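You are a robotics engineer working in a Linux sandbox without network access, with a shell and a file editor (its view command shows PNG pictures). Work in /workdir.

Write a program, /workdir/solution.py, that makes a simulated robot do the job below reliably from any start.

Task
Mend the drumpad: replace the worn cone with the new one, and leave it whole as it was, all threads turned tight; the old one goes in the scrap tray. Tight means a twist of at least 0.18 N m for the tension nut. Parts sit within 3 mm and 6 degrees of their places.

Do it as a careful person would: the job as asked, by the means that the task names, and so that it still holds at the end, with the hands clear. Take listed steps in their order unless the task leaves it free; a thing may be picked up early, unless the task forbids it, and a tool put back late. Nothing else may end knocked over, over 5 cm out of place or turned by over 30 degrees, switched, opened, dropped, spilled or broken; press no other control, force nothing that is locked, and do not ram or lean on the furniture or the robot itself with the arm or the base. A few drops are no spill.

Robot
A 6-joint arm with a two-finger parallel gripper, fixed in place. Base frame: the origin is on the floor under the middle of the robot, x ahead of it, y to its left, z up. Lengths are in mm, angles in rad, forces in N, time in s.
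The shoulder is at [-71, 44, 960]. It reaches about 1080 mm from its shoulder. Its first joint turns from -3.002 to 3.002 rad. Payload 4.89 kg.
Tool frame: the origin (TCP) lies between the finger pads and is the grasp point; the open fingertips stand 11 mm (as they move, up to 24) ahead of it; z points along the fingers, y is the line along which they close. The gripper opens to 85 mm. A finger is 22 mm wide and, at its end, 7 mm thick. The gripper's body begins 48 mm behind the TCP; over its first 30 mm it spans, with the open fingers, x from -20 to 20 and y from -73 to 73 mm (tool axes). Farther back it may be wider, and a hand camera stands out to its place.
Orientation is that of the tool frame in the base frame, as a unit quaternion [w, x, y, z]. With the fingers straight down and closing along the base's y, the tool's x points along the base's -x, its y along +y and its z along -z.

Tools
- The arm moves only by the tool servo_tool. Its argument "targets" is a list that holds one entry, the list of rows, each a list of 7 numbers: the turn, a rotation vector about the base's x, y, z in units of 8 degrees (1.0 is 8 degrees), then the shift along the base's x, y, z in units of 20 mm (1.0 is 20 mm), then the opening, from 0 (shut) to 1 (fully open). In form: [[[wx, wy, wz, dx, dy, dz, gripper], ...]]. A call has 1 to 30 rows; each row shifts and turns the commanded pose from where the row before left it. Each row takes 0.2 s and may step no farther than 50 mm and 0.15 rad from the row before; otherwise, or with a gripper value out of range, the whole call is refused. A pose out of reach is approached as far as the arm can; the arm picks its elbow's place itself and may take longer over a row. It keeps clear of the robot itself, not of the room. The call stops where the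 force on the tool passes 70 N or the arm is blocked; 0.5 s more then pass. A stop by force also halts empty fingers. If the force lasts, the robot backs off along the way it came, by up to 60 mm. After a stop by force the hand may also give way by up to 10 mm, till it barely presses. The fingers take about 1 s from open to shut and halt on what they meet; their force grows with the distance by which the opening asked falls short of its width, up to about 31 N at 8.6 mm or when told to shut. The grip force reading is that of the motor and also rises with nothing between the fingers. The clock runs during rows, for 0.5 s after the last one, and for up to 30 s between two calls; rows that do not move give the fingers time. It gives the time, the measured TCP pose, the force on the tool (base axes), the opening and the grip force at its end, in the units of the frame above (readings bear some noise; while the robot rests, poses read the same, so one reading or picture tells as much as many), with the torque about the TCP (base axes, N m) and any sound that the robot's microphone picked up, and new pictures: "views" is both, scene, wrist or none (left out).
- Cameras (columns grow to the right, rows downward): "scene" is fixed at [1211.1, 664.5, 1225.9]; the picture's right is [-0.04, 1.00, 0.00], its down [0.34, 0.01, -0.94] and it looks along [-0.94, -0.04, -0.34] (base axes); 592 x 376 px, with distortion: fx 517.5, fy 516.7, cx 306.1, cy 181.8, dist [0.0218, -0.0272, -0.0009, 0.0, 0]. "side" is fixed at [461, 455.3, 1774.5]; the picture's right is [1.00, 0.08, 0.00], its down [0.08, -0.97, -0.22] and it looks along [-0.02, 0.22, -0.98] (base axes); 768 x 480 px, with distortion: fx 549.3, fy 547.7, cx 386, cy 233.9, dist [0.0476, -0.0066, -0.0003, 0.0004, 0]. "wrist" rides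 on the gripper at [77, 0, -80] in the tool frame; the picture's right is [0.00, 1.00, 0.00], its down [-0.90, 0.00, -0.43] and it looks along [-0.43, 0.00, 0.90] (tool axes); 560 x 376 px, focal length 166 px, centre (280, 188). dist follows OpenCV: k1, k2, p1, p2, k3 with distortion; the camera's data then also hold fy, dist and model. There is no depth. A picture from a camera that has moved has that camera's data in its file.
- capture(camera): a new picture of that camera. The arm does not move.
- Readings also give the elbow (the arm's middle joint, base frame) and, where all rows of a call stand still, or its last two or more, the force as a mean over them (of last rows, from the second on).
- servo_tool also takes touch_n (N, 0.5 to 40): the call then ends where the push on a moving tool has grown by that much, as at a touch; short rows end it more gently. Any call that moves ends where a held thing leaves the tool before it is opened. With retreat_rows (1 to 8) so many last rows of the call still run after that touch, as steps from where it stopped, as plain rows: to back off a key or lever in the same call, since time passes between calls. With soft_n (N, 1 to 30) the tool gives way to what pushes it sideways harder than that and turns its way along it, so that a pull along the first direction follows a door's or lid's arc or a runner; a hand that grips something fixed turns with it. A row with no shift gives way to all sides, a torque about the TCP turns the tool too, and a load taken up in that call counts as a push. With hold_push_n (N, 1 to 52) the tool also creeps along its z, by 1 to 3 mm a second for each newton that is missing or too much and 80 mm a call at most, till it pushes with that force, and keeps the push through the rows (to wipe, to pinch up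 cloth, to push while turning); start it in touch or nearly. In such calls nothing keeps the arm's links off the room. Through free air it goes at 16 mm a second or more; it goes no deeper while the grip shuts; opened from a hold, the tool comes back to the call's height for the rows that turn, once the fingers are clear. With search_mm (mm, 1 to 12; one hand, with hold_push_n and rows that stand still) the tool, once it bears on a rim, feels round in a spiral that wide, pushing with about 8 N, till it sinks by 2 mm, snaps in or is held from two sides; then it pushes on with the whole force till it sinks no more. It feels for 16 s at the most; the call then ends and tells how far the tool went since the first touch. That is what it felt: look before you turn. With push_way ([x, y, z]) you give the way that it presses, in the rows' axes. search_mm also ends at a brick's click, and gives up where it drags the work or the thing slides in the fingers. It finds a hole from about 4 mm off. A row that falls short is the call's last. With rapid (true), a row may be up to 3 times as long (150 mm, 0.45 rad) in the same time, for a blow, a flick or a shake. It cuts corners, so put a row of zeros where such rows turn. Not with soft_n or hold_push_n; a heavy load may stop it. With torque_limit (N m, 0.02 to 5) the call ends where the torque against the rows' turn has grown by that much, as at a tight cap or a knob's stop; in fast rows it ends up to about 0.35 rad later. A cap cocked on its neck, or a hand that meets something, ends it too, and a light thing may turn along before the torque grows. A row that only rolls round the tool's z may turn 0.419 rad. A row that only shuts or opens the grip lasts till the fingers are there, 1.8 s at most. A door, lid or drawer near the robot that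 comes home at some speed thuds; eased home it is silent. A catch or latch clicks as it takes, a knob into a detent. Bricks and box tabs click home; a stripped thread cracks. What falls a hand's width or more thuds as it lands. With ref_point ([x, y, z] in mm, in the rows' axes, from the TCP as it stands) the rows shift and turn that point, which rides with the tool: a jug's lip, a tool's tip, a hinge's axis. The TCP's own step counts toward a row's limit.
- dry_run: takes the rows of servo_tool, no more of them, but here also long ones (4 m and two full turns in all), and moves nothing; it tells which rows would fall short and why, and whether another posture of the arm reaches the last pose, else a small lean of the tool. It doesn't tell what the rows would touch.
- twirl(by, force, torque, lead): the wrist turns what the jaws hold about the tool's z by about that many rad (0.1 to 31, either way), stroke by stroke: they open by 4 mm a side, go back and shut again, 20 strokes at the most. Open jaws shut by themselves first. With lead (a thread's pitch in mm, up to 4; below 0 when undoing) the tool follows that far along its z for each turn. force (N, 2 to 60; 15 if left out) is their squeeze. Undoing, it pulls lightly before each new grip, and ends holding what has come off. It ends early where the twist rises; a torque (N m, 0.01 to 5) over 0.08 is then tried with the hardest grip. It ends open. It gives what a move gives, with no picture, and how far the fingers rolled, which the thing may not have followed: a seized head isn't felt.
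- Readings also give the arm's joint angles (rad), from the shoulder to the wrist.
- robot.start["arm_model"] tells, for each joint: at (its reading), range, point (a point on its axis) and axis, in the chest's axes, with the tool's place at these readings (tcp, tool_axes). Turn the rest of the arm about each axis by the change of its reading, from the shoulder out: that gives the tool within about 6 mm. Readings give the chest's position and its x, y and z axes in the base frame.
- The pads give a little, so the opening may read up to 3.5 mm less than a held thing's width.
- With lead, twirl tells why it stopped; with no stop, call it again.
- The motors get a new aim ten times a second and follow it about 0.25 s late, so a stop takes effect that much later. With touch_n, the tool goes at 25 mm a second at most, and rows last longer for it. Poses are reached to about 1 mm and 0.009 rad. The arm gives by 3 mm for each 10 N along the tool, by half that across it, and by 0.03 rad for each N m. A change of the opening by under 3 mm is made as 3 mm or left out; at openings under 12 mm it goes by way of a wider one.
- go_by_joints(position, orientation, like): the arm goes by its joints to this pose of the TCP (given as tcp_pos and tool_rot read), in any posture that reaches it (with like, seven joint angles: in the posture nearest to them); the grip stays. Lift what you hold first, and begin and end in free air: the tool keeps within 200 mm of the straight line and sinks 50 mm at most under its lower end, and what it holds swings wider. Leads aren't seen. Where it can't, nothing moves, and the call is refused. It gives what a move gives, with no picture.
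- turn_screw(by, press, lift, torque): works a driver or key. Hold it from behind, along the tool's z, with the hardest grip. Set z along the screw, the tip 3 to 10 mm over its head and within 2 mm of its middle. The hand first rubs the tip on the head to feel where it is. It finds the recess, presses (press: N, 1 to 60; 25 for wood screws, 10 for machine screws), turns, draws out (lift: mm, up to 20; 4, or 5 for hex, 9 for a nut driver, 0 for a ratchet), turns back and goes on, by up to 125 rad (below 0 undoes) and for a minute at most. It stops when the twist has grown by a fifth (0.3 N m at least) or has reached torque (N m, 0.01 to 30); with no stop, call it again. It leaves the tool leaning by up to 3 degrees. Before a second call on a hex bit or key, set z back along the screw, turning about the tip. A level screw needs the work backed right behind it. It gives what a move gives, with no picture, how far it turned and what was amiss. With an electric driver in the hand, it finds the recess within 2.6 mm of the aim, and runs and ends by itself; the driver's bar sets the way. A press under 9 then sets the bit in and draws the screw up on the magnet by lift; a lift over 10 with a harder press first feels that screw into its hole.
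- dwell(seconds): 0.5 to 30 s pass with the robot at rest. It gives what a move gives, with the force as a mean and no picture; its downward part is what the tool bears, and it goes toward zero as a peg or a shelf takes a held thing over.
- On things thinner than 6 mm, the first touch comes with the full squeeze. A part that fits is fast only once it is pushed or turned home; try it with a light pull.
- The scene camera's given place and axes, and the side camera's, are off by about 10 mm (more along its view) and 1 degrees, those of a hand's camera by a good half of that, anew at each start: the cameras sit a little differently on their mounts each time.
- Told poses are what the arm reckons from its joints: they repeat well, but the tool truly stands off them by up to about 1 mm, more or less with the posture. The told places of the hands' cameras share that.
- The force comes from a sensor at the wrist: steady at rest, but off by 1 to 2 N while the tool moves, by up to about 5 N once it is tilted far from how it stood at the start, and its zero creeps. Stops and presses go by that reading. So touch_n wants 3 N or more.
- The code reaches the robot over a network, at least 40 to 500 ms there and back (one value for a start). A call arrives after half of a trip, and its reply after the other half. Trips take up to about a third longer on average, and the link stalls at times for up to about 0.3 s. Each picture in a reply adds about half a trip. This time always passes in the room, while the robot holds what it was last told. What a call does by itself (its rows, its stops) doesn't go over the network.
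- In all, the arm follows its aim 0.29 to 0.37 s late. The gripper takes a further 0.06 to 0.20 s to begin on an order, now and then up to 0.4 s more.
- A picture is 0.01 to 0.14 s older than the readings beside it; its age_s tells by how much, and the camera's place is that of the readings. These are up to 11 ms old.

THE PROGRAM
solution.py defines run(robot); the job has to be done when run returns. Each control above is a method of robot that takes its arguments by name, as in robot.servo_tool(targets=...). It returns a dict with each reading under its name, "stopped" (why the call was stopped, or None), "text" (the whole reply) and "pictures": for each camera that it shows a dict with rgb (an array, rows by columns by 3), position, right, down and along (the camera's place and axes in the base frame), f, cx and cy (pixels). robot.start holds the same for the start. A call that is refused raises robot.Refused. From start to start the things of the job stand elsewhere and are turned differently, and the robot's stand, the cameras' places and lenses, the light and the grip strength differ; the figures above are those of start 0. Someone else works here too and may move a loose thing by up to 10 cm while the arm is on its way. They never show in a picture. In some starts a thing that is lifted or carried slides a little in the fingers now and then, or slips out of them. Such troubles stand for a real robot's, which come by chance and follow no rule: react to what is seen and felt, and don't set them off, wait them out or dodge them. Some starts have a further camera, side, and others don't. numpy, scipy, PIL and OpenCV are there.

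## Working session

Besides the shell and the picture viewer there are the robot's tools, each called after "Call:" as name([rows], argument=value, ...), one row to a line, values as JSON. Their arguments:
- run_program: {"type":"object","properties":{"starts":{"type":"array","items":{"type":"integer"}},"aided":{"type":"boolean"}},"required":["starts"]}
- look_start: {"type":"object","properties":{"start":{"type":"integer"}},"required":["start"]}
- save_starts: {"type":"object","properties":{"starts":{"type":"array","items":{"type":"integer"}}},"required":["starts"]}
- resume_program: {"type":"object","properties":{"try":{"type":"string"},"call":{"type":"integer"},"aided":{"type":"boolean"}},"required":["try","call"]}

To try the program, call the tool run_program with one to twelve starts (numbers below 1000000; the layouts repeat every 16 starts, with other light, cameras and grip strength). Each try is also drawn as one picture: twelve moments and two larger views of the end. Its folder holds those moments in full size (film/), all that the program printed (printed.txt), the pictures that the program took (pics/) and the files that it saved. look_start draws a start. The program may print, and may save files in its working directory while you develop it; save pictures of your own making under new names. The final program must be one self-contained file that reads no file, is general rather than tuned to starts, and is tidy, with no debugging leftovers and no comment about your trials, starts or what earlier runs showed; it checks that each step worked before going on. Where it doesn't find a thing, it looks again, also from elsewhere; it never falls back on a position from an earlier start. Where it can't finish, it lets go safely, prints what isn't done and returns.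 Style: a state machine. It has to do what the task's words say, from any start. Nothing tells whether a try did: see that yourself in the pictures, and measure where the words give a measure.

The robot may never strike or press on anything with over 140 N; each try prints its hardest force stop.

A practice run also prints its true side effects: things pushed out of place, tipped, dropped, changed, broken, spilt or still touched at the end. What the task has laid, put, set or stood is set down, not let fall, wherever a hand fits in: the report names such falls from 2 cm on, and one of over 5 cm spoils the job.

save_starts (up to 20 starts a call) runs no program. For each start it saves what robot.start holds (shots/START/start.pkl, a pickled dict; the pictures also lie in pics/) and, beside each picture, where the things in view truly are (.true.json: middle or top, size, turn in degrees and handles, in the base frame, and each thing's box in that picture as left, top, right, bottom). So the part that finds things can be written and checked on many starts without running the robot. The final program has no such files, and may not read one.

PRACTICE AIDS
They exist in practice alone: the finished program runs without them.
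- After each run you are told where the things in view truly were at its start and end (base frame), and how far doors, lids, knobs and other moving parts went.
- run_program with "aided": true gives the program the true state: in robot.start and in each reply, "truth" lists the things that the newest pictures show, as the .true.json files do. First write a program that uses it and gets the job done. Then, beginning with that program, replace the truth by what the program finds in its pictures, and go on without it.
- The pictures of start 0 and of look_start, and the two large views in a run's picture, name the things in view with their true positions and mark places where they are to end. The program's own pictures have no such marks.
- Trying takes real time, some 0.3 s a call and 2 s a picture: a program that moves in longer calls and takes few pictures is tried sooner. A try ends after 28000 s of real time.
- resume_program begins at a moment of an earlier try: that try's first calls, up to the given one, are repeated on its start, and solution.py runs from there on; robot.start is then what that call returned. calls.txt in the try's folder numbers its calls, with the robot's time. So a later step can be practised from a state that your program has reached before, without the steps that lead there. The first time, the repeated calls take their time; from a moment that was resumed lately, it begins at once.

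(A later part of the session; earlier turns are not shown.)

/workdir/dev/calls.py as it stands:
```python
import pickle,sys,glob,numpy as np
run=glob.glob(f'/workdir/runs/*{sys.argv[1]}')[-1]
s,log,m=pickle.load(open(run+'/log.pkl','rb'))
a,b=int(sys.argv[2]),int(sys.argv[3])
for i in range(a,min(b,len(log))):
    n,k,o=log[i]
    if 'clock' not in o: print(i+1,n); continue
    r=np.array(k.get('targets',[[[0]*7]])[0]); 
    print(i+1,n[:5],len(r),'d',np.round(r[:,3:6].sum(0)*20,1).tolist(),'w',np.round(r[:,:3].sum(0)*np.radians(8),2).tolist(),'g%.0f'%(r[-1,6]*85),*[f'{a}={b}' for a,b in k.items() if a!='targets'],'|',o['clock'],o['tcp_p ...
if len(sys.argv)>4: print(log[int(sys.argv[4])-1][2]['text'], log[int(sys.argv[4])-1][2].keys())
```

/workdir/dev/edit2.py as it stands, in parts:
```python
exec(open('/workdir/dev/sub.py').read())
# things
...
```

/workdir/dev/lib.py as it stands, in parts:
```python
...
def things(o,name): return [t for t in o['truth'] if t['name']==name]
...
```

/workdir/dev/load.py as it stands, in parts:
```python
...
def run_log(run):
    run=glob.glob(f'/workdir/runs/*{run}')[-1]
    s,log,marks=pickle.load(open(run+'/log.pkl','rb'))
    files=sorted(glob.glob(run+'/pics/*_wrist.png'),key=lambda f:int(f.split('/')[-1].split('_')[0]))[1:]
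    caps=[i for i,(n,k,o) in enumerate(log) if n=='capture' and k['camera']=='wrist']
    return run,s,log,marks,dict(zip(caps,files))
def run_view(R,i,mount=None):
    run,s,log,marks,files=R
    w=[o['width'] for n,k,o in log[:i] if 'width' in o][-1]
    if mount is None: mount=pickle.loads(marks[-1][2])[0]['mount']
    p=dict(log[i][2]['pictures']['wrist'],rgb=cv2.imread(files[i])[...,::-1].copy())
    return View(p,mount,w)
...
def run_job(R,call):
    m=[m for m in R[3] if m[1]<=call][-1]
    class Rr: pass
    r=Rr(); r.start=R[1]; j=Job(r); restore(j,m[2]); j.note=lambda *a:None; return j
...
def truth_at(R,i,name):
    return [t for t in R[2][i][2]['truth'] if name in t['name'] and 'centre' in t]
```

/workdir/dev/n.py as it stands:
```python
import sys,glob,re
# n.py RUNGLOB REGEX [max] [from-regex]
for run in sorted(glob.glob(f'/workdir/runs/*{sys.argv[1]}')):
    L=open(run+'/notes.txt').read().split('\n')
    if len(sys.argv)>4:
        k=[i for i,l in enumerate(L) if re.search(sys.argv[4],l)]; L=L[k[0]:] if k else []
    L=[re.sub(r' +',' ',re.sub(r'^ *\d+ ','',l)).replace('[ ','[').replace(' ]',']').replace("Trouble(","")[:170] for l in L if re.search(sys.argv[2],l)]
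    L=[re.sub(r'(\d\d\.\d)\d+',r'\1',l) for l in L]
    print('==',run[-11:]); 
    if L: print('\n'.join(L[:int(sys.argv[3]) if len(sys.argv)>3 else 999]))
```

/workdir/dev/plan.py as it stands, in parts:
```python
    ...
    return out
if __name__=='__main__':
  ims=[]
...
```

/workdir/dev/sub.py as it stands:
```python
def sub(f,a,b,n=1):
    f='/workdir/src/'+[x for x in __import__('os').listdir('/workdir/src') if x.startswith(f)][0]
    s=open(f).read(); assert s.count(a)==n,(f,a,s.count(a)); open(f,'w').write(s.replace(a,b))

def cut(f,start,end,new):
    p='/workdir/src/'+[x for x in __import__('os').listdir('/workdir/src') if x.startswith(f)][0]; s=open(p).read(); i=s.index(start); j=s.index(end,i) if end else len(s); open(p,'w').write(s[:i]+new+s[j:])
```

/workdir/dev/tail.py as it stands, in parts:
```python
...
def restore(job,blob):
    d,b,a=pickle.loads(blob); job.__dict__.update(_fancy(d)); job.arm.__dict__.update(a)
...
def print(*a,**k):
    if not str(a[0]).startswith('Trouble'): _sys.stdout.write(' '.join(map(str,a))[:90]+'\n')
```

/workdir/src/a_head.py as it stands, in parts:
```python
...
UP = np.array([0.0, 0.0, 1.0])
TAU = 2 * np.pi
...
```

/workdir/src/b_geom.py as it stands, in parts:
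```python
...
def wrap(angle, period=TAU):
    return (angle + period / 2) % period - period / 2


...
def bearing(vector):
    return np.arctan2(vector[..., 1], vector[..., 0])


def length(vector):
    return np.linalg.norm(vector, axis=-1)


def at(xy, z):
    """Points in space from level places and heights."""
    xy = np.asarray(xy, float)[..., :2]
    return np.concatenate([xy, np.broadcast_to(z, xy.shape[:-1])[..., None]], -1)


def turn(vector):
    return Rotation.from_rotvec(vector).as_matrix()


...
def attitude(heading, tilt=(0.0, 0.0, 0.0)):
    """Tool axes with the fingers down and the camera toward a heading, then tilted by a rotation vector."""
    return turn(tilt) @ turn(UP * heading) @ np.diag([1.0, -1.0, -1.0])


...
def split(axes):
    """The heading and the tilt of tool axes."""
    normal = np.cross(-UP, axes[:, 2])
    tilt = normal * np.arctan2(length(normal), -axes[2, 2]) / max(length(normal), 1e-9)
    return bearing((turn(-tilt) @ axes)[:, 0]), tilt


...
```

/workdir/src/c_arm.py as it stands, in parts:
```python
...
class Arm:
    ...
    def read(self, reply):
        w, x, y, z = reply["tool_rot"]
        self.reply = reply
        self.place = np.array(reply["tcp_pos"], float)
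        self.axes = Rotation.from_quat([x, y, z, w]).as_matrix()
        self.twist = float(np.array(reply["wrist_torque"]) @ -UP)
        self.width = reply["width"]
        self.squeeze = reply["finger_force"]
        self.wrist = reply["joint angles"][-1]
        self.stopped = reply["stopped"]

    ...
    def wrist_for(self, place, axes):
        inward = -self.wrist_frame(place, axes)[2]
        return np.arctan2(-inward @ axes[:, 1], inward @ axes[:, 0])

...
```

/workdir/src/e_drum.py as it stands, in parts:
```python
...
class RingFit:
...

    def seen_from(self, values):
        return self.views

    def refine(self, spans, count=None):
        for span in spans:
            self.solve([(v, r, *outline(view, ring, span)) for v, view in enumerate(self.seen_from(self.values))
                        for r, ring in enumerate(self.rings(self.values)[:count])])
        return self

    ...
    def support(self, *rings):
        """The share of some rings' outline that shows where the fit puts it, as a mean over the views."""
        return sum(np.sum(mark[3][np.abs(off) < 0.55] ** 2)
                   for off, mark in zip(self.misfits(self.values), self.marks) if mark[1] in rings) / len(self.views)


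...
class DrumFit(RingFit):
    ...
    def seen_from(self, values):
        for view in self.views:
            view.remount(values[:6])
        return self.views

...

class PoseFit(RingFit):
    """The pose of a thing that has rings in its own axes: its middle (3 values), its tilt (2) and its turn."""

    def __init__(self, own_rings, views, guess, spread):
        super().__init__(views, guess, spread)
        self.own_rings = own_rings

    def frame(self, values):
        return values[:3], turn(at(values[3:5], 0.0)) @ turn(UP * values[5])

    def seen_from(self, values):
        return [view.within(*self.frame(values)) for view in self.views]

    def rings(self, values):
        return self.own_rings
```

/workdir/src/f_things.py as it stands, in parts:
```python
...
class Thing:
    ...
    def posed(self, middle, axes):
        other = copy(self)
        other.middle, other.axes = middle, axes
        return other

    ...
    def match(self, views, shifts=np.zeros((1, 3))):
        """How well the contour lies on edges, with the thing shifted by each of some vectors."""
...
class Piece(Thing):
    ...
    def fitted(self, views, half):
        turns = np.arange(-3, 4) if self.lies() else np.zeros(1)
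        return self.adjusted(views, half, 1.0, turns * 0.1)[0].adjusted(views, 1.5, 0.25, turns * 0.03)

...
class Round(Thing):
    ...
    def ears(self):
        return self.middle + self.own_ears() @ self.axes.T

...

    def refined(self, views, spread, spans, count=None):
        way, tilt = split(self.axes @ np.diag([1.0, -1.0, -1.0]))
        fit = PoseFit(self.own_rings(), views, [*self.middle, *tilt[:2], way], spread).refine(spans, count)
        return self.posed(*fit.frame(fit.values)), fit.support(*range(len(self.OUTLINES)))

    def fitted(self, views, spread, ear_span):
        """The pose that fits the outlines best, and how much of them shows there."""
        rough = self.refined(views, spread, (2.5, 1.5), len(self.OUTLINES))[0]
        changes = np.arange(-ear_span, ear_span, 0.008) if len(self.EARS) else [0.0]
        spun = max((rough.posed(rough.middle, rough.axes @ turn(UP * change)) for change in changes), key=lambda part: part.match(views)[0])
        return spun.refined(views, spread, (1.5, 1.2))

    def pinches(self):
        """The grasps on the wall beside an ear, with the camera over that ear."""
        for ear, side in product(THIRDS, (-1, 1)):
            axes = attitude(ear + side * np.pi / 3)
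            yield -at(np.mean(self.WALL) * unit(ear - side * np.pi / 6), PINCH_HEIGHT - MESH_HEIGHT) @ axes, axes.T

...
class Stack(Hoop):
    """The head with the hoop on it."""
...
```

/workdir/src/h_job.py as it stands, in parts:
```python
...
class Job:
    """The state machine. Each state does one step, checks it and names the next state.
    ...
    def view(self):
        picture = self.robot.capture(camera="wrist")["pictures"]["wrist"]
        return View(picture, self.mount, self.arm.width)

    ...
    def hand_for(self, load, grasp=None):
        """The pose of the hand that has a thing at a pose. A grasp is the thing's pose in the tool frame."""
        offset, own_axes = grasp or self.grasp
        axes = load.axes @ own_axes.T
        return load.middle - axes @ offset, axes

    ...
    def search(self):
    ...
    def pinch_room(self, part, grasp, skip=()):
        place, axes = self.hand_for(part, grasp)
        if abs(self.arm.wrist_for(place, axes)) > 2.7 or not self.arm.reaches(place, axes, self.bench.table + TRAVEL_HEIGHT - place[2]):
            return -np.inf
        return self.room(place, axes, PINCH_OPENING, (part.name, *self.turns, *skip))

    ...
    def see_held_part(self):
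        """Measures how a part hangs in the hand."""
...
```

Call:
run_program(starts=[108,109,110,111,112,113,114,115,116,117,118,119], aided=true)

```text
start 108: the program ran to its end; ended at 1182 s after 578 calls; force stops 0; side effects: none; picture: runs/019_start108/film.png
truly, at the start (base frame, mm): new cone middle [175.0, 701.0, 758.0], turned 121.0 degrees; mesh head middle [365.0, 788.0, 800.0], turned 45.0 degrees; drum hoop middle [357.0, 796.0, 806.0], turned 45.0 degrees; tension nut middle [294.0, 858.0, 817.0], turned 45.0 degrees; tension nut middle [339.0, 691.0, 817.0], turned 45.0 degrees; tension nut middle [461.0, 814.0, 817.0], turned 45.0 degrees; scrap tray top [296.0, 611.0, 744.0], turned -36.0 degrees
truly, at the end (base frame, mm): new cone middle [175.0, 701.0, 758.0], turned 121.0 degrees; mesh head middle [574.0, 846.0, 748.0], turned 46.0 degrees; drum hoop middle [567.0, 855.0, 754.0], turned 46.0 degrees; tension nut middle [223.0, 808.0, 757.0], turned 135.0 degrees; tension nut middle [244.0, 718.0, 757.0], turned -173.0 degrees; tension nut middle [505.0, 698.0, 757.0], turned 147.0 degrees; worn cone middle [365.0, 788.0, 779.0], turned 45.0 degrees; scrap tray top [296.0, 611.0, 744.0], turned -36.0 degrees; scrap tray middle [296.0, 611.0, 755.0], turned -36.0 degrees; leaflet middle [180.0, 986.0, 873.0], turned 42.0 degrees
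Not done: stack: fit part; stack: park part; stack: fit part; stack: park part; stack: fit

start 109: the program ran to its end; ended at 1806 s after 893 calls; force stops 0; side effects: none; picture: runs/019_start109/film.png
truly, at the start (base frame, mm): new cone middle [428.0, 538.0, 758.0], turned 43.0 degrees; mesh head middle [400.0, 682.0, 800.0], turned 45.0 degrees; drum hoop middle [392.0, 690.0, 806.0], turned 45.0 degrees; tension nut middle [329.0, 752.0, 817.0], turned 45.0 degrees; tension nut middle [374.0, 585.0, 817.0], turned 45.0 degrees; tension nut middle [497.0, 708.0, 817.0], turned 45.0 degrees; scrap tray top [267.0, 567.0, 744.0], turned 63.0 degrees; leaflet middle [185.0, 784.0, 873.0], turned 45.0 degrees; scrap tray middle [267.0, 567.0, 755.0], turned 63.0 degrees
truly, at the end (base frame, mm): new cone middle [428.0, 538.0, 758.0], turned 43.0 degrees; mesh head middle [495.0, 777.0, 786.0], turned 16.0 degrees; drum hoop middle [492.0, 790.0, 787.0], turned 16.0 degrees; tension nut middle [270.0, 671.0, 757.0], turned 148.0 degrees; tension nut middle [360.0, 512.0, 757.0], turned 171.0 degrees; tension nut middle [551.0, 673.0, 757.0], turned 146.0 degrees; worn cone middle [400.0, 682.0, 779.0], turned 45.0 degrees; scrap tray top [267.0, 567.0, 744.0], turned 63.0 degrees; scrap tray middle [267.0, 567.0, 755.0], turned 63.0 degrees; leaflet middle [185.0, 784.0, 873.0], turned 45.0 degrees
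Not done: stack: fit part

start 110: the program ran to its end; ended at 675 s after 295 calls; force stops 0; side effects: none; picture: runs/019_start110/film.png
truly, at the start (base frame, mm): new cone middle [319.0, -908.0, 758.0], turned 7.0 degrees; mesh head middle [349.0, -765.0, 800.0], turned -90.0 degrees; drum hoop middle [360.0, -765.0, 806.0], turned -90.0 degrees; tension nut middle [449.0, -765.0, 817.0], turned -90.0 degrees; tension nut middle [299.0, -678.0, 817.0], turned -90.0 degrees; tension nut middle [299.0, -852.0, 817.0], turned -90.0 degrees; scrap tray top [323.0, -595.0, 744.0], turned -104.0 degrees; leaflet middle [590.0, -710.0, 873.0], turned -86.0 degrees; scrap tray middle [323.0, -595.0, 755.0], turned -104.0 degrees
truly, at the end (base frame, mm): new cone middle [319.0, -908.0, 758.0], turned 7.0 degrees; mesh head middle [210.0, -983.0, 748.0], turned -90.0 degrees; drum hoop middle [221.0, -984.0, 754.0], turned -90.0 degrees; tension nut middle [420.0, -645.0, 757.0], turned 22.0 degrees; tension nut middle [229.0, -676.0, 757.0], turned -60.0 degrees; tension nut middle [199.0, -816.0, 757.0], turned 13.0 degrees; worn cone middle [349.0, -765.0, 779.0], turned -90.0 degrees; scrap tray top [323.0, -595.0, 744.0], turned -104.0 degrees
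Not done: stack: fit part; stack: park part; stack: fit part; stack: park part; stack: fit

start 111: the program ran to its end; ended at 1558 s after 742 calls; force stops 0; side effects: none; picture: runs/019_start111/film.png
truly, at the start (base frame, mm): new cone middle [700.0, 441.0, 758.0], turned -36.0 degrees; mesh head middle [765.0, 349.0, 800.0], turned 0.0 degrees; drum hoop middle [765.0, 360.0, 806.0], turned 0.0 degrees; tension nut middle [765.0, 449.0, 817.0], turned 0.0 degrees; tension nut middle [679.0, 299.0, 817.0], turned 0.0 degrees; tension nut middle [852.0, 299.0, 817.0], turned 0.0 degrees; scrap tray top [630.0, 249.0, 744.0], turned -66.0 degrees; scrap tray middle [630.0, 249.0, 755.0], turned -66.0 degrees; leaflet middle [687.0, 619.0, 873.0], turned 2.0 degrees
truly, at the end (base frame, mm): new cone middle [700.0, 441.0, 758.0], turned -36.0 degrees; mesh head middle [955.0, 367.0, 748.0], turned 60.0 degrees; drum hoop middle [946.0, 374.0, 754.0], turned 60.0 degrees; tension nut middle [586.0, 450.0, 757.0], turned -171.0 degrees; tension nut middle [615.0, 359.0, 757.0], turned 138.0 degrees; tension nut middle [856.0, 230.0, 757.0], turned 90.0 degrees; worn cone middle [765.0, 349.0, 779.0], turned 0.0 degrees; scrap tray top [630.0, 249.0, 744.0], turned -66.0 degrees; scrap tray middle [630.0, 249.0, 755.0], turned -66.0 degrees; leaflet middle [687.0, 619.0, 873.0], turned 2.0 degrees
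Not done: stack: fit part; stack: park part; stack: fit part; stack: park part; stack: fit

start 112: the program ran to its end; ended at 567 s after 257 calls; force stops 0; side effects: none; picture: runs/019_start112/film.png
truly, at the start (base frame, mm): new cone middle [273.0, 581.0, 758.0], turned 146.0 degrees; mesh head middle [436.0, 717.0, 800.0], turned 45.0 degrees; drum hoop middle [428.0, 725.0, 806.0], turned 45.0 degrees; tension nut middle [365.0, 788.0, 817.0], turned 45.0 degrees; tension nut middle [410.0, 620.0, 817.0], turned 45.0 degrees; tension nut middle [532.0, 743.0, 817.0], turned 45.0 degrees; scrap tray top [411.0, 542.0, 744.0], turned 21.0 degrees
truly, at the end (base frame, mm): new cone middle [273.0, 581.0, 758.0], turned 146.0 degrees; mesh head middle [435.0, 716.0, 800.0], turned 142.0 degrees; drum hoop middle [575.0, 727.0, 784.0], turned -39.0 degrees; tension nut middle [296.0, 716.0, 757.0], turned 147.0 degrees; tension nut middle [325.0, 626.0, 757.0], turned 172.0 degrees; tension nut middle [566.0, 661.0, 751.0], turned 174.0 degrees; scrap tray top [411.0, 542.0, 744.0], turned 21.0 degrees; scrap tray middle [411.0, 542.0, 755.0], turned 21.0 degrees; leaflet middle [252.0, 911.0, 873.0], turned 49.0 degrees
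Not done: hoop: park part; stack: park part; stack: fit part; stack: park part; stack: fit

start 113: the program ran to its end; ended at 781 s after 343 calls; force stops 0; side effects: none; picture: runs/019_start113/film.png
truly, at the start (base frame, mm): new cone middle [805.0, 384.0, 758.0], turned 97.0 degrees; mesh head middle [865.0, 299.0, 800.0], turned 0.0 degrees; drum hoop middle [865.0, 310.0, 806.0], turned 0.0 degrees; tension nut middle [865.0, 399.0, 817.0], turned 0.0 degrees; tension nut middle [778.0, 249.0, 817.0], turned 0.0 degrees; tension nut middle [952.0, 249.0, 817.0], turned 0.0 degrees; scrap tray top [707.0, 295.0, 744.0], turned -95.0 degrees
truly, at the end (base frame, mm): new cone middle [805.0, 384.0, 758.0], turned 97.0 degrees; mesh head middle [1024.0, 149.0, 748.0], turned 100.0 degrees; drum hoop middle [1014.0, 147.0, 754.0], turned 99.0 degrees; tension nut middle [725.0, 399.0, 757.0], turned 126.0 degrees; tension nut middle [775.0, 180.0, 757.0], turned 30.0 degrees; tension nut middle [955.0, 400.0, 757.0], turned 31.0 degrees; worn cone middle [865.0, 299.0, 779.0], turned 0.0 degrees; scrap tray top [707.0, 295.0, 744.0], turned -95.0 degrees; scrap tray middle [707.0, 295.0, 755.0], turned -95.0 degrees; leaflet middle [905.0, 562.0, 873.0], turned 2.0 degrees
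Not done: stack: fit part; stack: park part; stack: fit part; stack: park part; stack: fit

start 114: the program ran to its end; ended at 896 s after 465 calls; force stops 0; side effects: none; picture: runs/019_start114/film.png
truly, at the start (base frame, mm): new cone middle [531.0, 594.0, 758.0], turned -108.0 degrees; mesh head middle [400.0, 682.0, 800.0], turned 45.0 degrees; drum hoop middle [392.0, 690.0, 806.0], turned 45.0 degrees; tension nut middle [329.0, 752.0, 817.0], turned 45.0 degrees; tension nut middle [374.0, 585.0, 817.0], turned 45.0 degrees; tension nut middle [497.0, 708.0, 817.0], turned 45.0 degrees; scrap tray top [297.0, 586.0, 744.0], turned -55.0 degrees; scrap tray middle [297.0, 586.0, 755.0], turned -55.0 degrees
truly, at the end (base frame, mm): new cone middle [531.0, 594.0, 758.0], turned -108.0 degrees; mesh head middle [508.0, 804.0, 748.0], turned 100.0 degrees; drum hoop middle [519.0, 807.0, 765.0], turned 105.0 degrees; tension nut middle [261.0, 681.0, 757.0], turned 148.0 degrees; tension nut middle [411.0, 531.0, 757.0], turned 75.0 degrees; tension nut middle [550.0, 671.0, 757.0], turned 148.0 degrees; worn cone middle [400.0, 682.0, 779.0], turned 45.0 degrees; scrap tray top [297.0, 586.0, 744.0], turned -55.0 degrees; leaflet middle [195.0, 833.0, 873.0], turned 45.0 degrees; scrap tray middle [297.0, 586.0, 755.0], turned -55.0 degrees
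Not done: stack: fit part

start 115: the program ran to its end; ended at 579 s after 281 calls; force stops 0; side effects: none; picture: runs/019_start115/film.png
truly, at the start (base frame, mm): new cone middle [182.0, 789.0, 758.0], turned 122.0 degrees; mesh head middle [365.0, 788.0, 800.0], turned 45.0 degrees; drum hoop middle [357.0, 796.0, 806.0], turned 45.0 degrees; tension nut middle [294.0, 858.0, 817.0], turned 45.0 degrees; tension nut middle [339.0, 691.0, 817.0], turned 45.0 degrees; tension nut middle [461.0, 814.0, 817.0], turned 45.0 degrees; scrap tray top [276.0, 625.0, 744.0], turned 171.0 degrees
truly, at the end (base frame, mm): new cone middle [182.0, 789.0, 758.0], turned 122.0 degrees; mesh head middle [596.0, 827.0, 748.0], turned -174.0 degrees; drum hoop middle [596.0, 815.0, 754.0], turned -175.0 degrees; tension nut middle [235.0, 827.0, 757.0], turned 121.0 degrees; tension nut middle [396.0, 638.0, 757.0], turned 86.0 degrees; tension nut middle [505.0, 697.0, 757.0], turned 147.0 degrees; worn cone middle [365.0, 788.0, 779.0], turned 45.0 degrees; scrap tray top [276.0, 625.0, 744.0], turned 171.0 degrees
Not done: stack: fit part; stack: park part; stack: fit part; stack: park part; stack: fit

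start 116: the program ran to its end; ended at 509 s after 205 calls; force stops 0; side effects: none; picture: runs/019_start116/film.png
truly, at the start (base frame, mm): new cone middle [94.0, 673.0, 758.0], turned 68.0 degrees; mesh head middle [330.0, 752.0, 800.0], turned 45.0 degrees; drum hoop middle [322.0, 760.0, 806.0], turned 45.0 degrees; tension nut middle [259.0, 823.0, 817.0], turned 45.0 degrees; tension nut middle [304.0, 656.0, 817.0], turned 45.0 degrees; tension nut middle [426.0, 778.0, 817.0], turned 45.0 degrees; scrap tray top [231.0, 645.0, 744.0], turned 12.0 degrees
truly, at the end (base frame, mm): new cone middle [94.0, 673.0, 758.0], turned 68.0 degrees; mesh head middle [479.0, 892.0, 748.0], turned 89.0 degrees; drum hoop middle [468.0, 894.0, 754.0], turned 89.0 degrees; tension nut middle [189.0, 742.0, 757.0], turned 147.0 degrees; tension nut middle [348.0, 603.0, 757.0], turned 75.0 degrees; tension nut middle [479.0, 723.0, 757.0], turned 132.0 degrees; worn cone middle [330.0, 752.0, 779.0], turned 45.0 degrees; scrap tray top [231.0, 645.0, 744.0], turned 12.0 degrees
Not done: stack: fit part; stack: park part; stack: fit part; stack: park part; stack: fit

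start 117: the program ran to its end; ended at 1370 s after 650 calls; force stops 0; side effects: none; picture: runs/019_start117/film.png
truly, at the start (base frame, mm): new cone middle [105.0, 609.0, 758.0], turned 37.0 degrees; mesh head middle [294.0, 717.0, 800.0], turned 45.0 degrees; drum hoop middle [286.0, 725.0, 806.0], turned 45.0 degrees; tension nut middle [223.0, 788.0, 817.0], turned 45.0 degrees; tension nut middle [268.0, 620.0, 817.0], turned 45.0 degrees; tension nut middle [391.0, 743.0, 817.0], turned 45.0 degrees; scrap tray top [225.0, 548.0, 744.0], turned 139.0 degrees; scrap tray middle [225.0, 548.0, 755.0], turned 139.0 degrees
truly, at the end (base frame, mm): new cone middle [105.0, 609.0, 758.0], turned 37.0 degrees; mesh head middle [412.0, 866.0, 748.0], turned 1.0 degrees; drum hoop middle [413.0, 878.0, 754.0], turned 1.0 degrees; tension nut middle [154.0, 697.0, 757.0], turned 148.0 degrees; tension nut middle [344.0, 566.0, 757.0], turned 87.0 degrees; tension nut middle [444.0, 707.0, 757.0], turned 134.0 degrees; worn cone middle [294.0, 717.0, 779.0], turned 45.0 degrees; scrap tray top [225.0, 548.0, 744.0], turned 139.0 degrees; leaflet middle [96.0, 892.0, 873.0], turned 49.0 degrees; scrap tray middle [225.0, 548.0, 755.0], turned 139.0 degrees
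Not done: stack: fit part; stack: park part; stack: fit part; stack: park part; stack: fit

start 118: the program ran to its end; ended at 1699 s after 837 calls; force stops 1, the hardest at 83 N; side effects: none; picture: runs/019_start118/film.png
truly, at the start (base frame, mm): new cone middle [113.0, 553.0, 758.0], turned 103.0 degrees; mesh head middle [294.0, 717.0, 800.0], turned 45.0 degrees; drum hoop middle [286.0, 725.0, 806.0], turned 45.0 degrees; tension nut middle [223.0, 788.0, 817.0], turned 45.0 degrees; tension nut middle [268.0, 620.0, 817.0], turned 45.0 degrees; tension nut middle [391.0, 743.0, 817.0], turned 45.0 degrees; scrap tray top [263.0, 534.0, 744.0], turned -53.0 degrees
truly, at the end (base frame, mm): new cone middle [113.0, 553.0, 758.0], turned 103.0 degrees; mesh head middle [413.0, 828.0, 777.0], turned -25.0 degrees; drum hoop middle [418.0, 840.0, 778.0], turned -30.0 degrees; tension nut middle [154.0, 698.0, 757.0], turned 149.0 degrees; tension nut middle [194.0, 617.0, 757.0], turned 172.0 degrees; tension nut middle [445.0, 707.0, 757.0], turned 136.0 degrees; worn cone middle [294.0, 717.0, 779.0], turned 45.0 degrees; scrap tray top [263.0, 534.0, 744.0], turned -53.0 degrees; scrap tray middle [263.0, 534.0, 755.0], turned -53.0 degrees; leaflet middle [111.0, 882.0, 873.0], turned 42.0 degrees
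Not done: stack: fit part

start 119: the program ran to its end; ended at 1128 s after 575 calls; force stops 0; side effects: none; picture: runs/019_start119/film.png
truly, at the start (base frame, mm): new cone middle [242.0, 654.0, 758.0], turned 168.0 degrees; mesh head middle [365.0, 788.0, 800.0], turned 45.0 degrees; drum hoop middle [357.0, 796.0, 806.0], turned 45.0 degrees; tension nut middle [294.0, 858.0, 817.0], turned 45.0 degrees; tension nut middle [339.0, 691.0, 817.0], turned 45.0 degrees; tension nut middle [461.0, 814.0, 817.0], turned 45.0 degrees; scrap tray top [372.0, 638.0, 744.0], turned -51.0 degrees; scrap tray middle [372.0, 638.0, 755.0], turned -51.0 degrees
truly, at the end (base frame, mm): new cone middle [242.0, 654.0, 758.0], turned 168.0 degrees; mesh head middle [583.0, 846.0, 748.0], turned 45.0 degrees; drum hoop middle [576.0, 854.0, 754.0], turned 46.0 degrees; tension nut middle [224.0, 738.0, 757.0], turned 171.0 degrees; tension nut middle [275.0, 588.0, 757.0], turned 171.0 degrees; tension nut middle [505.0, 697.0, 757.0], turned 146.0 degrees; worn cone middle [365.0, 788.0, 779.0], turned 45.0 degrees; scrap tray top [372.0, 638.0, 744.0], turned -51.0 degrees; scrap tray middle [372.0, 638.0, 755.0], turned -51.0 degrees; leaflet middle [183.0, 932.0, 873.0], turned 46.0 degrees
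Not done: stack: fit part; stack: park part; stack: fit part; stack: park part; stack: fit
```

```bash
cd /workdir && for s in 108 110 112 113 116; do python dev/n.py 019_start$s '!!|DROP|TRUTH|Error' 7 | cut -c1-150; done; grep -h "Error" runs/019*/notes.txt | sort | uniq -c | cut -c1-200
```

```text
== 19_start108
#143 !! take_part 'the hand has no room at the stack')
#156 TRUTH head [574. 846. 748.] 0 46.0 [189.3 -106.6]
#166 TRUTH hoop [567. 855. 754.] 0 46.0 [190.2 -106.8]
#170 !! take_part 'the hand has no room at the stack')
#183 TRUTH head [574. 846. 748.] 0 46.0 [189.3 -106.7]
#193 TRUTH hoop [567. 855. 754.] 0 46.0 [190.2 -106.7]
#197 !! take_part 'the hand has no room at the stack')
== 19_start110
#148 !! take_part 'the hand has no room at the stack')
#161 TRUTH head [210. -983. 748.] 0 -90.0 [218.4 -138.6]
#171 TRUTH hoop [221. -984. 754.] 0 -90.0 [219.5 -138.7]
#175 !! take_part 'the hand has no room at the stack')
#188 TRUTH head [210. -983. 748.] 0 -90.0 [218.1 -138.7]
#198 TRUTH hoop [221. -984. 754.] 0 -90.0 [219.4 -138.9]
#202 !! take_part 'the hand has no room at the stack')
== 19_start112
#171 !! park_part 'the head left the fingers')
#177 !! search 'a move ended early: out of reach')
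#182 !! search 'a move ended early: out of reach')
#187 !! search 'a move ended early: out of reach')
#192 !! search 'a move ended early: out of reach')
#197 !! search 'a move ended early: out of reach')
#202 !! search 'a move ended early: out of reach')
== 19_start113
#218 !! fit_part 'nothing bears the stack')
#271 !! take_part 'the hand has no room at the stack')
#284 TRUTH head [1024. 149. 748.] 0 100.0 [159.3 -150.3]
#294 TRUTH hoop [1014. 147. 754.] 0 99.0 [160.2 -150.0]
#298 !! choose 'the hand has no room at the hoop')
#301 !! choose 'the hand has no room at the hoop')
#304 !! choose 'the hand has no room at the hoop')
== 19_start116
#130 !! take_part 'the hand has no room at the stack')
#143 TRUTH head [479. 892. 748.] 0 89.0 [204.8 -6.765]
#153 TRUTH hoop [468. 894. 754.] 0 89.0 [205.6 -5.949]
#157 !! choose 'the hand has no room at the hoop')
#160 !! choose 'the hand has no room at the hoop')
#163 !! choose 'the hand has no room at the hoop')
#166 !! choose 'the hand has no room at the hoop')
```

```bash
cd /workdir && cat > dev/q.py <<'E'
exec(open('/workdir/dev/load.py').read())
for run,call in (('019_start108',143),('019_start116',130)):
    R=run_log(run); m=[m for m in R[3] if m[0]=='take_part' and m[1]<=call][-1]
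    class Rr: pass
    r=Rr(); r.start=R[1]; j=Job(r); restore(j,m[2]); b=j.bench; p=b.things['stack']; seat=p.posed(b.seat.middle,b.seat.axes)
    print(run,p.middle,wrap(p.way-b.back),list(b.posts))
    for g in p.pinches(): print('  %.1f %.1f  w %.2f %.2f'%(j.pinch_room(p,g),j.pinch_room(seat,g,('head','hoop')),j.arm.wrist_for(*j.hand_for(p,g)),j.arm.wrist_for(*j.hand_for(seat,g))))
E
python dev/q.py; python dev/n.py 019_start116 'part|let go|down' 12 'make_room'; python dev/calls.py 019_start112 173 179
```

```text
019_start108 [573.98 847.6  747.2 ] 0.014418904616029238 ['cup', 'shell', 'worn cone', 'tray', 'new cone', 'first nut', 'second nut', 'third nut', 'stack']
  -inf -inf  w 2.78 2.97
  -inf -inf  w 0.68 0.84
  -inf 3.0  w 0.54 0.70
  -inf 3.0  w -1.48 -1.29
  -inf -inf  w -1.49 -1.34
  -inf -inf  w 2.63 2.78
019_start116 [479.26 893.59 748.  ] 0.7702449343405311 ['cup', 'shell', 'worn cone', 'tray', 'new cone', 'first nut', 'second nut', 'third nut', 'stack']
  -inf -inf  w 2.10 3.00
  -inf 3.0  w 0.05 0.87
  -inf 3.0  w -0.12 0.72
  -inf 3.0  w -2.18 -1.26
  -inf 3.0  w -2.09 -1.32
  -inf -inf  w 2.02 2.80
== 19_start116
#109 part aside [212.2 -41.7] []
#109 > take_part stack
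#111 part seen [0.33 0.47 -0.159] -0.008 1.176 [2.465]
#118 held part [-1.187 -1.036 -2.462] [-0.035 0.036 -0.] [-0.045 0.037 0.038] [1.854]
#120 held part [0.094 0.68 0.04] [0. 0. 0.] [0.003 0. -0.002] [1.939]
#120 > park_part stack
#126 down stack True [0.208 0.387 2.657] 9.5
#130 let go [0.418 1.025 -1.611] [0.009 0.004 -0.015] 1.384
#130 > take_part stack
#130 !! take_part 'the hand has no room at the stack')
174 capture
175 servo 8 d [-26.0, -22.2, 148.1] w [-0.07, 0.04, -0.23] g0 | 413.9 [568.4, 712.3, 980.7] F [-0.5, -0.3, -1.8] T -0.02 w 5.6 30.3 q6 -1.59  
176 capture
177 servo 23 d [0.0, -0.0, 0.0] w [-0.0, 0.0, -3.14] g0 | 417.1 [505.1, 765.5, 980.7] F [0.1, 0.2, -2.3] T -0.01 w 5.6 30.0 q6 -0.06  
178 servo 2 d [0.0, 0.0, 0.0] w [0.0, 0.0, 0.0] g0 | 418.3 [505.2, 765.8, 981.2] F [0.0, 0.0, -1.8] T -0.02 w 5.6 30.6 q6 -0.06  
179 servo 8 d [0.0, 0.0, 28.5] w [0.0, 0.0, 0.0] g0 touch_n=15.0 | 419.9 [504.3, 763.8, 991.2] F [0.5, 0.2, -1.5] T -0.02 w 5.6 30.1 q6 -0.06  
```

```bash
cd /workdir && for s in 109 114 118; do python dev/n.py 019_start$s '!!|DROP|TRUTH' 11 | cut -c1-130; done; for s in 111 115 117 119; do python dev/n.py 019_start$s '!!|DROP' 3 | cut -c1-130; done; python - <<'E'
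import glob,re
for run in sorted(glob.glob('/workdir/runs/019*')):
    out='';st=''
    for l in open(run+'/notes.txt'):
        if '> ' in l: st=l.split('> ')[1][0]; out+=' |' if st=='f' and 'fit' in l else ''
        if 'down stack' in l and st=='f': out+=' %.0f'%float(re.findall(r'-?\d+\.\d*',l.split('[')[1])[2])
    print(run[-3:],out)
E
```

```text
== 19_start109
#170 !! take_part 'the fingers met something on their way down')
#183 TRUTH head [394. 684. 805.] 3 49.0 [-2.977 5.414]
#193 TRUTH hoop [384. 691. 810.] 3 50.0 [-3.353 6.115]
#365 !! fit_part 'nothing bears the stack')
#412 !! take_part 'the hand has no room at the stack')
#425 TRUTH head [541. 819. 748.] 0 95.0 [196.8 -1.781]
#435 TRUTH hoop [530. 819. 754.] 0 95.0 [197.4 -1.714]
#515 DROP 0.288
#529 TRUTH head [495. 777. 786.] 27 16.0 [134.0 0.561]
#539 TRUTH hoop [492. 790. 787.] 27 16.0 [134.5 0.27]
#539 !! take_part 'the hand has no room at the stack')
== 19_start114
#390 DROP 0.909
#404 TRUTH head [508. 804. 748.] 0 100.0 [162.4 9.924]
#414 TRUTH hoop [519. 807. 765.] 9 105.0 [180.9 -0.438]
#414 !! choose 'the hand has no room at the hoop')
#417 !! choose 'the hand has no room at the hoop')
#420 !! choose 'the hand has no room at the hoop')
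#423 !! choose 'the hand has no room at the hoop')
#426 !! choose 'the hand has no room at the hoop')
#429 !! choose 'the hand has no room at the hoop')
#432 !! choose 'the hand has no room at the hoop')
#435 !! choose 'the hand has no room at the hoop')
== 19_start118
#275 !! take_part 'the stack sticks')
#278 !! park_part 'a move ended early: stopped in row 7: the force on the tool passed its limit at 83 N (the readings are from aft
#291 TRUTH head [293. 717. 800.] 0 -69.0 [-0.488 0.238]
#301 TRUTH hoop [305. 720. 806.] 0 -75.0 [0.066 -0.079]
#432 DROP 0.855
#446 TRUTH head [413. 828. 777.] 20 -25.0 [162.3 -6.015]
#456 TRUTH hoop [418. 840. 778.] 20 -30.0 [162.7 -5.422]
#456 !! take_part 'the hand has no room at the stack')
#469 TRUTH head [413. 828. 777.] 20 -25.0 [162.4 -6.138]
#479 TRUTH hoop [418. 840. 778.] 20 -30.0 [162.6 -5.561]
#483 !! take_part 'the hand has no room at the stack')
== 19_start111
#45 !! put_aside 'a move ended early: stopped in row 5: the held thing left the tool; the commanded pose is now the measured one')
#102 !! put_aside 'a move ended early: stopped in row 6: the held thing left the tool; the commanded pose is now the measured one'
#207 !! take_part 'the hand has no room at the stack')
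== 19_start115
#200 !! fit_part 'the stack does not go on')
#203 !! park_part 'a move ended early: out of reach')
#206 !! park_part 'a move ended early: out of reach')
== 19_start117
#142 !! take_part 'the fingers met something on their way down')
#175 !! take_part 'the fingers met something on their way down')
#207 !! take_part 'the fingers met something on their way down')
== 19_start119
#140 !! take_part 'the hand has no room at the stack')
#167 !! take_part 'the hand has no room at the stack')
#194 !! take_part 'the hand has no room at the stack')
108 
109  | 14 15 14 -2 | -0 | 0 | -1 | 0 | -6 | -2 | 15 0 | 1
110 
111  | -2 | -1
112  | 0
113  | 0 | -5 | 4 -1
114  | 1 | 1 | 1 | 1 | 7 -2 | -1 | 1
115  | 9 12 16 22 5 15 22 9 7 22
116 
117 
118  | -1 | -1 | 2 | 3 -1 | -0 | -3 | -1
119 
```

```bash
cd /workdir && python dev/n.py 019_start115 'held|down st|seen' 9 '#13[0-9] >' | cut -c1-130; python dev/n.py 019_start109 'held|down st|seen|let go' 9 '#15[0-9] ' | cut -c1-130;  python dev/n.py 019_start117 'seen|let go|down st' 4 '#12[0-9] ' | cut -c1-130; python dev/calls.py 019_start117 140 142;  python dev/calls.py 019_start118 272 278
```

```text
== 19_start115
#134 part seen [0.177 0.962 0.719] 0.004 1.258 [2.894]
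#139 held part [-2.084 -0.054 -6.282] [-0.025 0.081 -0.] [-0.013 0.073 -0.006] [1.85]
#141 held part [-1.075 -0.512 1.93] [0. 0. 0.] [-0.004 0.013 0.017] [1.731]
#143 held part [0.561 0.25 -0.566] [0. 0. 0.] [0.009 0.001 -0.011] [1.664]
#146 down stack True [-0.021 -0.05 8.835] 9.6
#148 held part [-1.848 1.179 3.609] [0.129 0.097 0.01] [0.124 0.105 0.029] [1.448]
#152 down stack True [-0.273 -0.144 12.2] 9.6
#154 held part [-0.038 0.176 -0.258] [0.114 0.112 0.006] [0.113 0.116 -0.003] [1.724]
#157 down stack True [-0.023 -0.548 16.2] 9.2
== 19_start109
#151 down stack True [0.567 0.43 14.8] 9.6
#153 held part [0.289 -0.241 0.148] [0. 0. 0.] [0.001 -0.004 -0.002] [1.907]
#155 down stack True [0.295 0.224 14.2] 9.6
#157 held part [-2.833 -1.568 -19.5] [-0.159 0.159 0.011] [-0.151 0.16 0.006] [1.549]
#162 down stack True [-0.195 0.399 -2.448] 9.6
#166 let go [-11.3 5.363 -1.485] [0.007 0.014 0.109] 0.751
#168 part seen [4.09 -3.163 -0.233] -0.039 0.606 [1.669]
#199 part seen [-0.147 0.173 0.074] -0.001 1.348 [2.536]
#205 held part [-0.013 0.915 -5.] [-0.019 0.016 -0.001] [-0.008 -0.036 -0.003] [2.121]
== 19_start117
#124 part seen [0.439 0.329 0.106] -0.001 1.287 [2.341]
#134 down stack True [0.163 -0.244 -4.553] 9.8
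#138 let go [-1.27 -0.167 0.004] [-0.007 -0.006 0.016] 1.539
#140 part seen [0.565 -0.371 0.637] 0.003 1.422 [2.738]
141 servo 1 d [0.6, -0.5, -5.3] w [0.0, 0.0, 0.0] g30 | 362.3 [373.1, 794.3, 791.4] F [-1.1, -0.2, 0.5] T 0.03 w 29.6 0.1 q6 1.54  
142 servo 5 d [0.0, 0.1, -18.2] w [0.0, 0.0, 0.0] g30 touch_n=6.0 | 364.2 [373.8, 794.7, 780.3] F [-0.8, -0.2, 0.8] T 0.05 w 29.6 0.0 q6 1.54 stopped in row 5: the force on the tool changed by as much a 
273 servo 5 d [0.0, 0.0, -18.0] w [0.0, 0.0, 0.0] g30 touch_n=6.0 | 627.4 [236.4, 658.3, 824.9] F [0.0, 0.0, 0.4] T 0.02 w 29.5 0.1 q6 -1.25  
274 servo 1 d [0.0, 0.0, 0.0] w [0.0, 0.0, 0.0] g0 | 633.2 [236.2, 657.5, 824.7] F [0.2, 1.2, 0.2] T 0.12 w 9.2 39.1 q6 -1.25  
275 servo 12 d [0.0, 0.0, 35.9] w [0.0, 0.0, 0.0] g0 touch_n=14.0 | 635.5 [237.0, 659.2, 838.7] F [3.2, 5.1, -0.4] T 0.04 w 9.5 39.1 q6 -1.25 stopped in row 8: the force on the tool changed by as much a 
276 servo 2 d [0.0, 0.0, 0.0] w [0.0, 0.0, 0.0] g0 | 636.7 [237.0, 659.2, 838.6] F [3.3, 5.0, -1.0] T 0.05 w 9.5 38.7 q6 -1.25  
277 servo 7 d [0.0, 0.0, 27.9] w [0.0, 0.0, 0.0] g0 touch_n=15.0 | 638.1 [237.3, 659.2, 839.4] F [3.8, 5.1, 0.6] T 0.04 w 9.5 38.5 q6 -1.25 stopped in row 4: the force on the tool changed by as much a 
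278 servo 15 d [197.0, 115.2, -36.8] w [0.01, -0.0, 0.78] g0 | 640.1 [247.6, 664.6, 868.7] F [-1.6, 0.6, 0.1] T 0.01 w 12.0 0.0 q6 -1.39 stopped in row 7: the force on the tool passed its limit at  
```

```bash
cd /workdir && cat > dev/r5.py <<'E'
exec(open('/workdir/dev/load.py').read())
import re
def pose_at(R,i):
    o=[o for n,k,o in R[2][:i+1] if 'tcp_pos' in o][-1]; w,x,y,z=o['tool_rot']; return np.array(o['tcp_pos']),Rotation.from_quat([x,y,z,w]).as_matrix()
D=[]
for run in sorted(glob.glob('/workdir/runs/019*')):
    R=run_log(run[-12:]); mount=pickle.loads(R[3][-1][2])[0]['mount']; L=open(run+'/notes.txt').read().split('\n'); st=''; k=0
    for n,l in enumerate(L):
        if '> ' in l: st=l.split('> ')[1].split()[0]; k=0
        m=re.search(r'#(\d+) held part',l)
        if m and st=='fit_part' and 'down stack' in L[n+1] and k==0:
            k=1; i=int(m.group(1))-1; j=run_job(R,i); e=int(re.search(r'#(\d+)',L[n+1]).group(1))-1
            hb=float(re.findall(r'-?\d+\.\d*',L[n+1].split('[')[1])[2])
            D.append(dict(run=run[-3:],i=i,view=run_view(R,i,mount),hand=pose_at(R,i),end=pose_at(R,e),job=j,hb=hb,truth=truth_at(R,i,'hoop')))
def report(est):
    rows=[]
    for d in D:
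        j=d['job']; p,ax=d['hand']; s=est(d); g=((s.middle-p)@ax,ax.T@s.axes); side=np.sign(g[0][1])
        p2,a2=d['end']; e=s.posed(p2+a2@g[0],a2@g[1]); b=j.bench
        off=e.ears()[:,:2]-b.seat.ears()[:,:2]; near=np.argmin(length(e.ears()-p2))
        rows.append([g[0][0],side*g[0][1],g[0][2],length(off[near]),100*wrap(e.way-b.back),100*e.tilt,d['hb']])
    return np.array(rows)
def now(d):
    j=d['job']; j.arm.place,j.arm.axes=d['hand']; j.view=lambda:d['view']; h,g=j.held,j.grasp; j.see_held_part(); s=j.held; j.held,j.grasp=h,g; return s
if __name__=='__main__':
    r=report(now)
    for d,x in zip(D,r): print(d['run'],d['i'],x)
E
python dev/r5.py
```

```text
109 142 [-0.21 83.63 29.48  0.15  0.04  1.3  14.19]
109 208 [-0.71 81.62 26.95  0.1  -0.06  0.47 -0.09]
109 247 [-1.16 81.96 26.22  0.27  0.09  0.2   0.26]
109 289 [-0.72 81.91 26.91  0.25 -0.43  0.54 -1.07]
109 328 [-1.47 81.56 26.11  0.58  0.58  0.16  0.42]
109 362 [-0.91 84.47 29.85  1.35 -0.33  1.56 -6.11]
109 385 [-0.44 81.82 29.19  0.38 -0.16  0.36 -1.5 ]
109 455 [-0.73 83.5  29.08  0.34  0.17  1.27 14.7 ]
109 495 [-2.06 81.26 26.66  0.3   0.25  1.08  0.75]
111 474 [ 0.34 83.18 30.52  0.07 -0.14  0.42 -2.28]
111 711 [ 0.18 82.75 26.41  0.34  0.02  1.05 -1.1 ]
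112 152 [ 0.39 81.6  24.72  0.67 -0.62  0.27  0.22]
113 179 [-0.36 82.01 25.84  0.25  0.17  0.57  0.09]
113 215 [-0.4  84.45 29.73  1.2  -0.3   0.93 -5.26]
113 237 [ 0.81 81.62 34.43  0.4  -0.23  0.83  3.98]
114 138 [ 0.22 82.02 26.24  0.52 -0.38  0.08  0.74]
114 176 [ 0.32 81.5  26.09  0.17  0.13  0.17  0.84]
114 211 [ 0.24 81.98 24.76  0.48 -0.46  0.44  0.57]
114 250 [ 0.3  82.08 24.89  0.51 -0.34  0.35  0.86]
114 292 [-0.54 80.69 30.53  0.29  0.35  0.68  7.23]
114 331 [ 0.49 81.94 26.35  0.4  -0.03  0.68 -1.28]
114 371 [ 0.41 81.99 24.67  0.26 -0.07  0.45  0.78]
115 142 [-1.68 80.32 29.3   0.26 -0.74  1.02  8.84]
118 144 [ 0.23 82.45 26.45  0.33  0.06  0.17 -1.08]
118 183 [ 0.26 83.42 27.36  1.19  0.1   0.76 -1.46]
118 217 [ 1.62 79.8  28.63  0.77 -0.19  0.84  2.5 ]
118 255 [-0.41 82.29 24.15  0.37  0.14  0.19  3.19]
118 329 [-1.7  80.85 39.32  0.35 -0.38  1.33 -0.1 ]
118 367 [-0.36 81.86 33.17  0.6   0.14  0.1  -2.57]
118 412 [ 1.29 82.88 25.6   0.77  0.34  0.34 -0.74]
```

```bash
cd /workdir && cat > dev/edit3.py <<'E'
exec(open('/workdir/dev/sub.py').read())
cut('e','class PoseFit(RingFit)','    def seen_from(self, values):\n        return [view.within','''class PoseFit(RingFit):
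    """The pose of a thing that has rings in its own axes: the place of a pivot (3 values), its tilt (2) and its turn."""

    def __init__(self, own_rings, views, middle, axes, pivot, spread):
        way, tilt = split(axes @ np.diag([1.0, -1.0, -1.0]))
        super().__init__(views, [*pivot, *tilt[:2], way], spread)
        self.own_rings, self.lever = own_rings, turn(-tilt) @ (middle - pivot)

    def frame(self, values):
        tilt = turn(at(values[3:5], 0.0))
        return values[:3] + tilt @ self.lever, tilt @ turn(UP * values[5])

''')
cut('f','    def refined(','    def pinches','''    def fitted(self, views, spread, ear_span, pivot=None):
        """The pose that fits the outlines best, and how much of them shows there. The spread is that of a pivot."""
        fit = PoseFit(self.own_rings(), views, self.middle, self.axes, self.middle if pivot is None else pivot, spread)
        fit.refine((2.5, 1.5), len(self.OUTLINES))
        if len(self.EARS):
            turns = [fit.values + np.eye(6)[5] * change for change in np.arange(-ear_span, ear_span, 0.008)]
            fit.guess[5] = fit.values[5] = max(turns, key=lambda values: self.posed(*fit.frame(values)).match(views)[0])[5]
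        fit.refine((1.5, 1.2))
        return self.posed(*fit.frame(fit.values)), fit.support(*range(len(self.OUTLINES)))

''')
E
python dev/edit3.py; cat > dev/r6.py <<'E'
exec(open('/workdir/dev/r5.py').read().split("if __name__")[0])
def make(spread,head):
    def est(d):
        j=d['job']; p,ax=d['hand']; views=[d['view']]; part=j.held; side=np.sign(j.grasp[0][1])
        pads=p+ax[:,2]*18; lever=ax@(0,side*82.2,6.6); own=ax@attitude(bearing(j.grasp[1][:,0]))
        class S(Stack):
            def own_rings(s):
                r=Stack.own_rings(s)
                if head:
                    o=-(s.axes.T@lever)*(1,1,0)/82*head
                    r[4:4]=[(o,13.,'line',0),(o+UP*9.4,81.3,'darker',-1)]
                return r
        if head: S.OUTLINES=Stack.OUTLINES; 
        part=S(part.middle,part.axes)
        sags=[turn(ax@(x,y,0.)) for x in np.arange(-10,11)*0.025 for y in np.arange(-6,7)*0.04]
        rough=max((part.posed(pads+s@lever,s@own) for s in sags),key=lambda q:q.match(views)[0])
        s,sup=rough.fitted(views,spread,0.4,pads); d['sup']=sup; return s
    return est
out={}
for name,e in (('free',now),('A',make([.3,.3,.6,.05,.05,.05],0)),('B',make([.3,.3,.6,.05,.05,.05],0.7)),('C',make([1,1,1.5,.05,.05,.05],0.7))):
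    if name=='free': continue
    E=[]
    def wrapped(d):
        s=e(d); t=d['truth'][0]; c=s.middle+s.axes@(11.2,0,6.4); E.append([*(c-t['centre']-UP*(d['job'].bench.table-740)),np.degrees(s.tilt)-t['tilt'],np.degrees(wrap(s.way-np.radians(t['yaw'])-np.pi/2,TAU/3)),d['sup']]); return s
    r=out[name]=report(wrapped); E=np.array(E); print(name,'err mean',E.mean(0),'sd',E.std(0),'max',np.abs(E).max(0)[:5],'min sup',E[:,5].min())
for k,d in enumerate(D): print(d['run'],d['i'],*[out[n][k,:5] for n in 'AC'],d['hb'])
E
python dev/r6.py
```

```text
A err mean [-2.85  0.56 -0.43  0.12  0.81  0.7 ] sd [ 6.89  1.86  2.05  1.46 11.59  0.31] max [19.88  5.4   5.21  4.01 55.87] min sup 0.19401325285434723
B err mean [-3.05  0.58 -0.1   0.01  0.93  0.68] sd [ 6.76  1.85  1.23  1.26 11.55  0.28] max [19.86  5.48  3.88  3.97 55.61] min sup 0.30101150274276733
C err mean [-3.02  0.53  0.04  0.2   0.38  0.71] sd [ 6.85  1.88  1.21  1.18 13.41  0.28] max [19.79  5.56  4.45  3.94 55.64] min sup 0.3333333730697632
109 142 [ 0.59 81.87 29.16  2.57  1.95] [-0.78 81.64 24.98  2.34  3.13] 14.188
109 208 [-0.58 81.67 26.81  0.14 -0.12] [-0.83 81.31 26.58  0.2   0.3 ] -0.093
109 247 [-0.1  81.5  30.87  0.7  -0.23] [-1.8  82.02 26.18  0.98 -0.03] 0.264
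109 289 [-0.54 81.82 26.56  0.29 -0.33] [-1.05 81.57 25.31  0.29  0.13] -1.068
109 328 [-0.04 82.3  24.76  0.46 -0.88] [-2.01 81.81 26.27  1.38  0.18] 0.42
109 362 [ -0.54  82.02  26.51  24.5  -24.89] [ -1.28  81.71  25.23  24.56 -24.18] -6.114
109 385 [ 0.4  82.07 25.24  0.21 -0.53] [ 0.23 81.84 24.94  0.4  -0.14] -1.5
109 455 [-0.73 82.03 26.42  1.9   2.53] [-1.43 81.68 25.17  1.79  3.19] 14.696
109 495 [-0.2  81.8  26.87  0.39 -1.11] [-0.72 81.59 25.64  0.26 -0.67] 0.75
111 474 [-0.21 82.76 24.95  0.57  1.  ] [-0.36 82.72 24.81  0.59  1.19] -2.282
111 711 [-0.03 82.64 25.04  0.34  0.29] [-0.17 82.6  24.89  0.31  0.45] -1.098
112 152 [ 0.22 81.52 19.43  0.6  -0.5 ] [ 0.26 81.4  24.78  0.73  0.17] 0.219
113 179 [-0.03 81.98 26.71  0.39  0.32] [-0.46 81.5  25.49  0.9   1.44] 0.088
113 215 [ -0.31  82.02  26.58  29.49 -29.11] [ -0.76  81.86  25.33  29.62 -28.79] -5.258
113 237 [ 0.07 81.57 28.9  28.02 28.14] [-0.17 81.35 29.47  2.72 -2.53] 3.981
114 138 [ 0.18 82.03 26.26  0.55 -0.37] [ 0.1  81.71 26.13  0.33 -0.08] 0.741
114 176 [-0.25 81.67 25.07  0.38  0.33] [-0.   81.34 26.22  0.26  0.32] 0.836
114 211 [ 0.18 82.08 24.92  0.6  -0.58] [ 0.11 81.75 24.72  0.34 -0.26] 0.57
114 250 [ 0.23 82.15 25.02  0.53 -0.4 ] [ 0.24 81.86 24.83  0.66 -0.22] 0.862
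114 292 [ 0.36 82.1  24.99  0.56 -1.69] [ 0.67 81.32 24.73  0.92 -0.43] 7.233
114 331 [ 0.55 81.84 26.24  0.32  0.31] [ 0.51 81.24 25.06  1.05  1.45] -1.276
114 371 [ 0.31 82.06 24.81  0.41 -0.14] [ 0.29 81.74 24.57  0.18  0.15] 0.78
115 142 [-0.45 81.35 28.78  0.36 -2.35] [ 0.99 81.53 27.69  0.42 -3.2 ] 8.835
118 144 [-0.06 82.27 24.92  0.2   0.55] [ 0.02 82.13 25.95  0.08  0.65] -1.085
118 183 [ -0.23  82.43  25.04  24.89 -24.1 ] [ -0.23  82.64  26.46  25.49 -24.84] -1.462
118 217 [ -0.59  81.92  26.51  47.88 -48.18] [ -0.15  82.25  26.05  47.73 -48.53] 2.496
118 255 [-0.08 82.77 26.42  1.28 -1.33] [-0.49 82.36 25.68  0.86 -0.36] 3.192
118 329 [ 0.16 82.15 26.45  1.15 -1.2 ] [ 0.36 82.49 26.96  0.74 -1.89] -0.098
118 367 [-0.12 81.85 28.53  0.81  0.81] [ 0.89 82.55 26.58  0.88 -0.13] -2.57
118 412 [-0.19 81.89 28.88  0.72  2.09] [-0.01 82.01 28.76  0.78  1.93] -0.737
```

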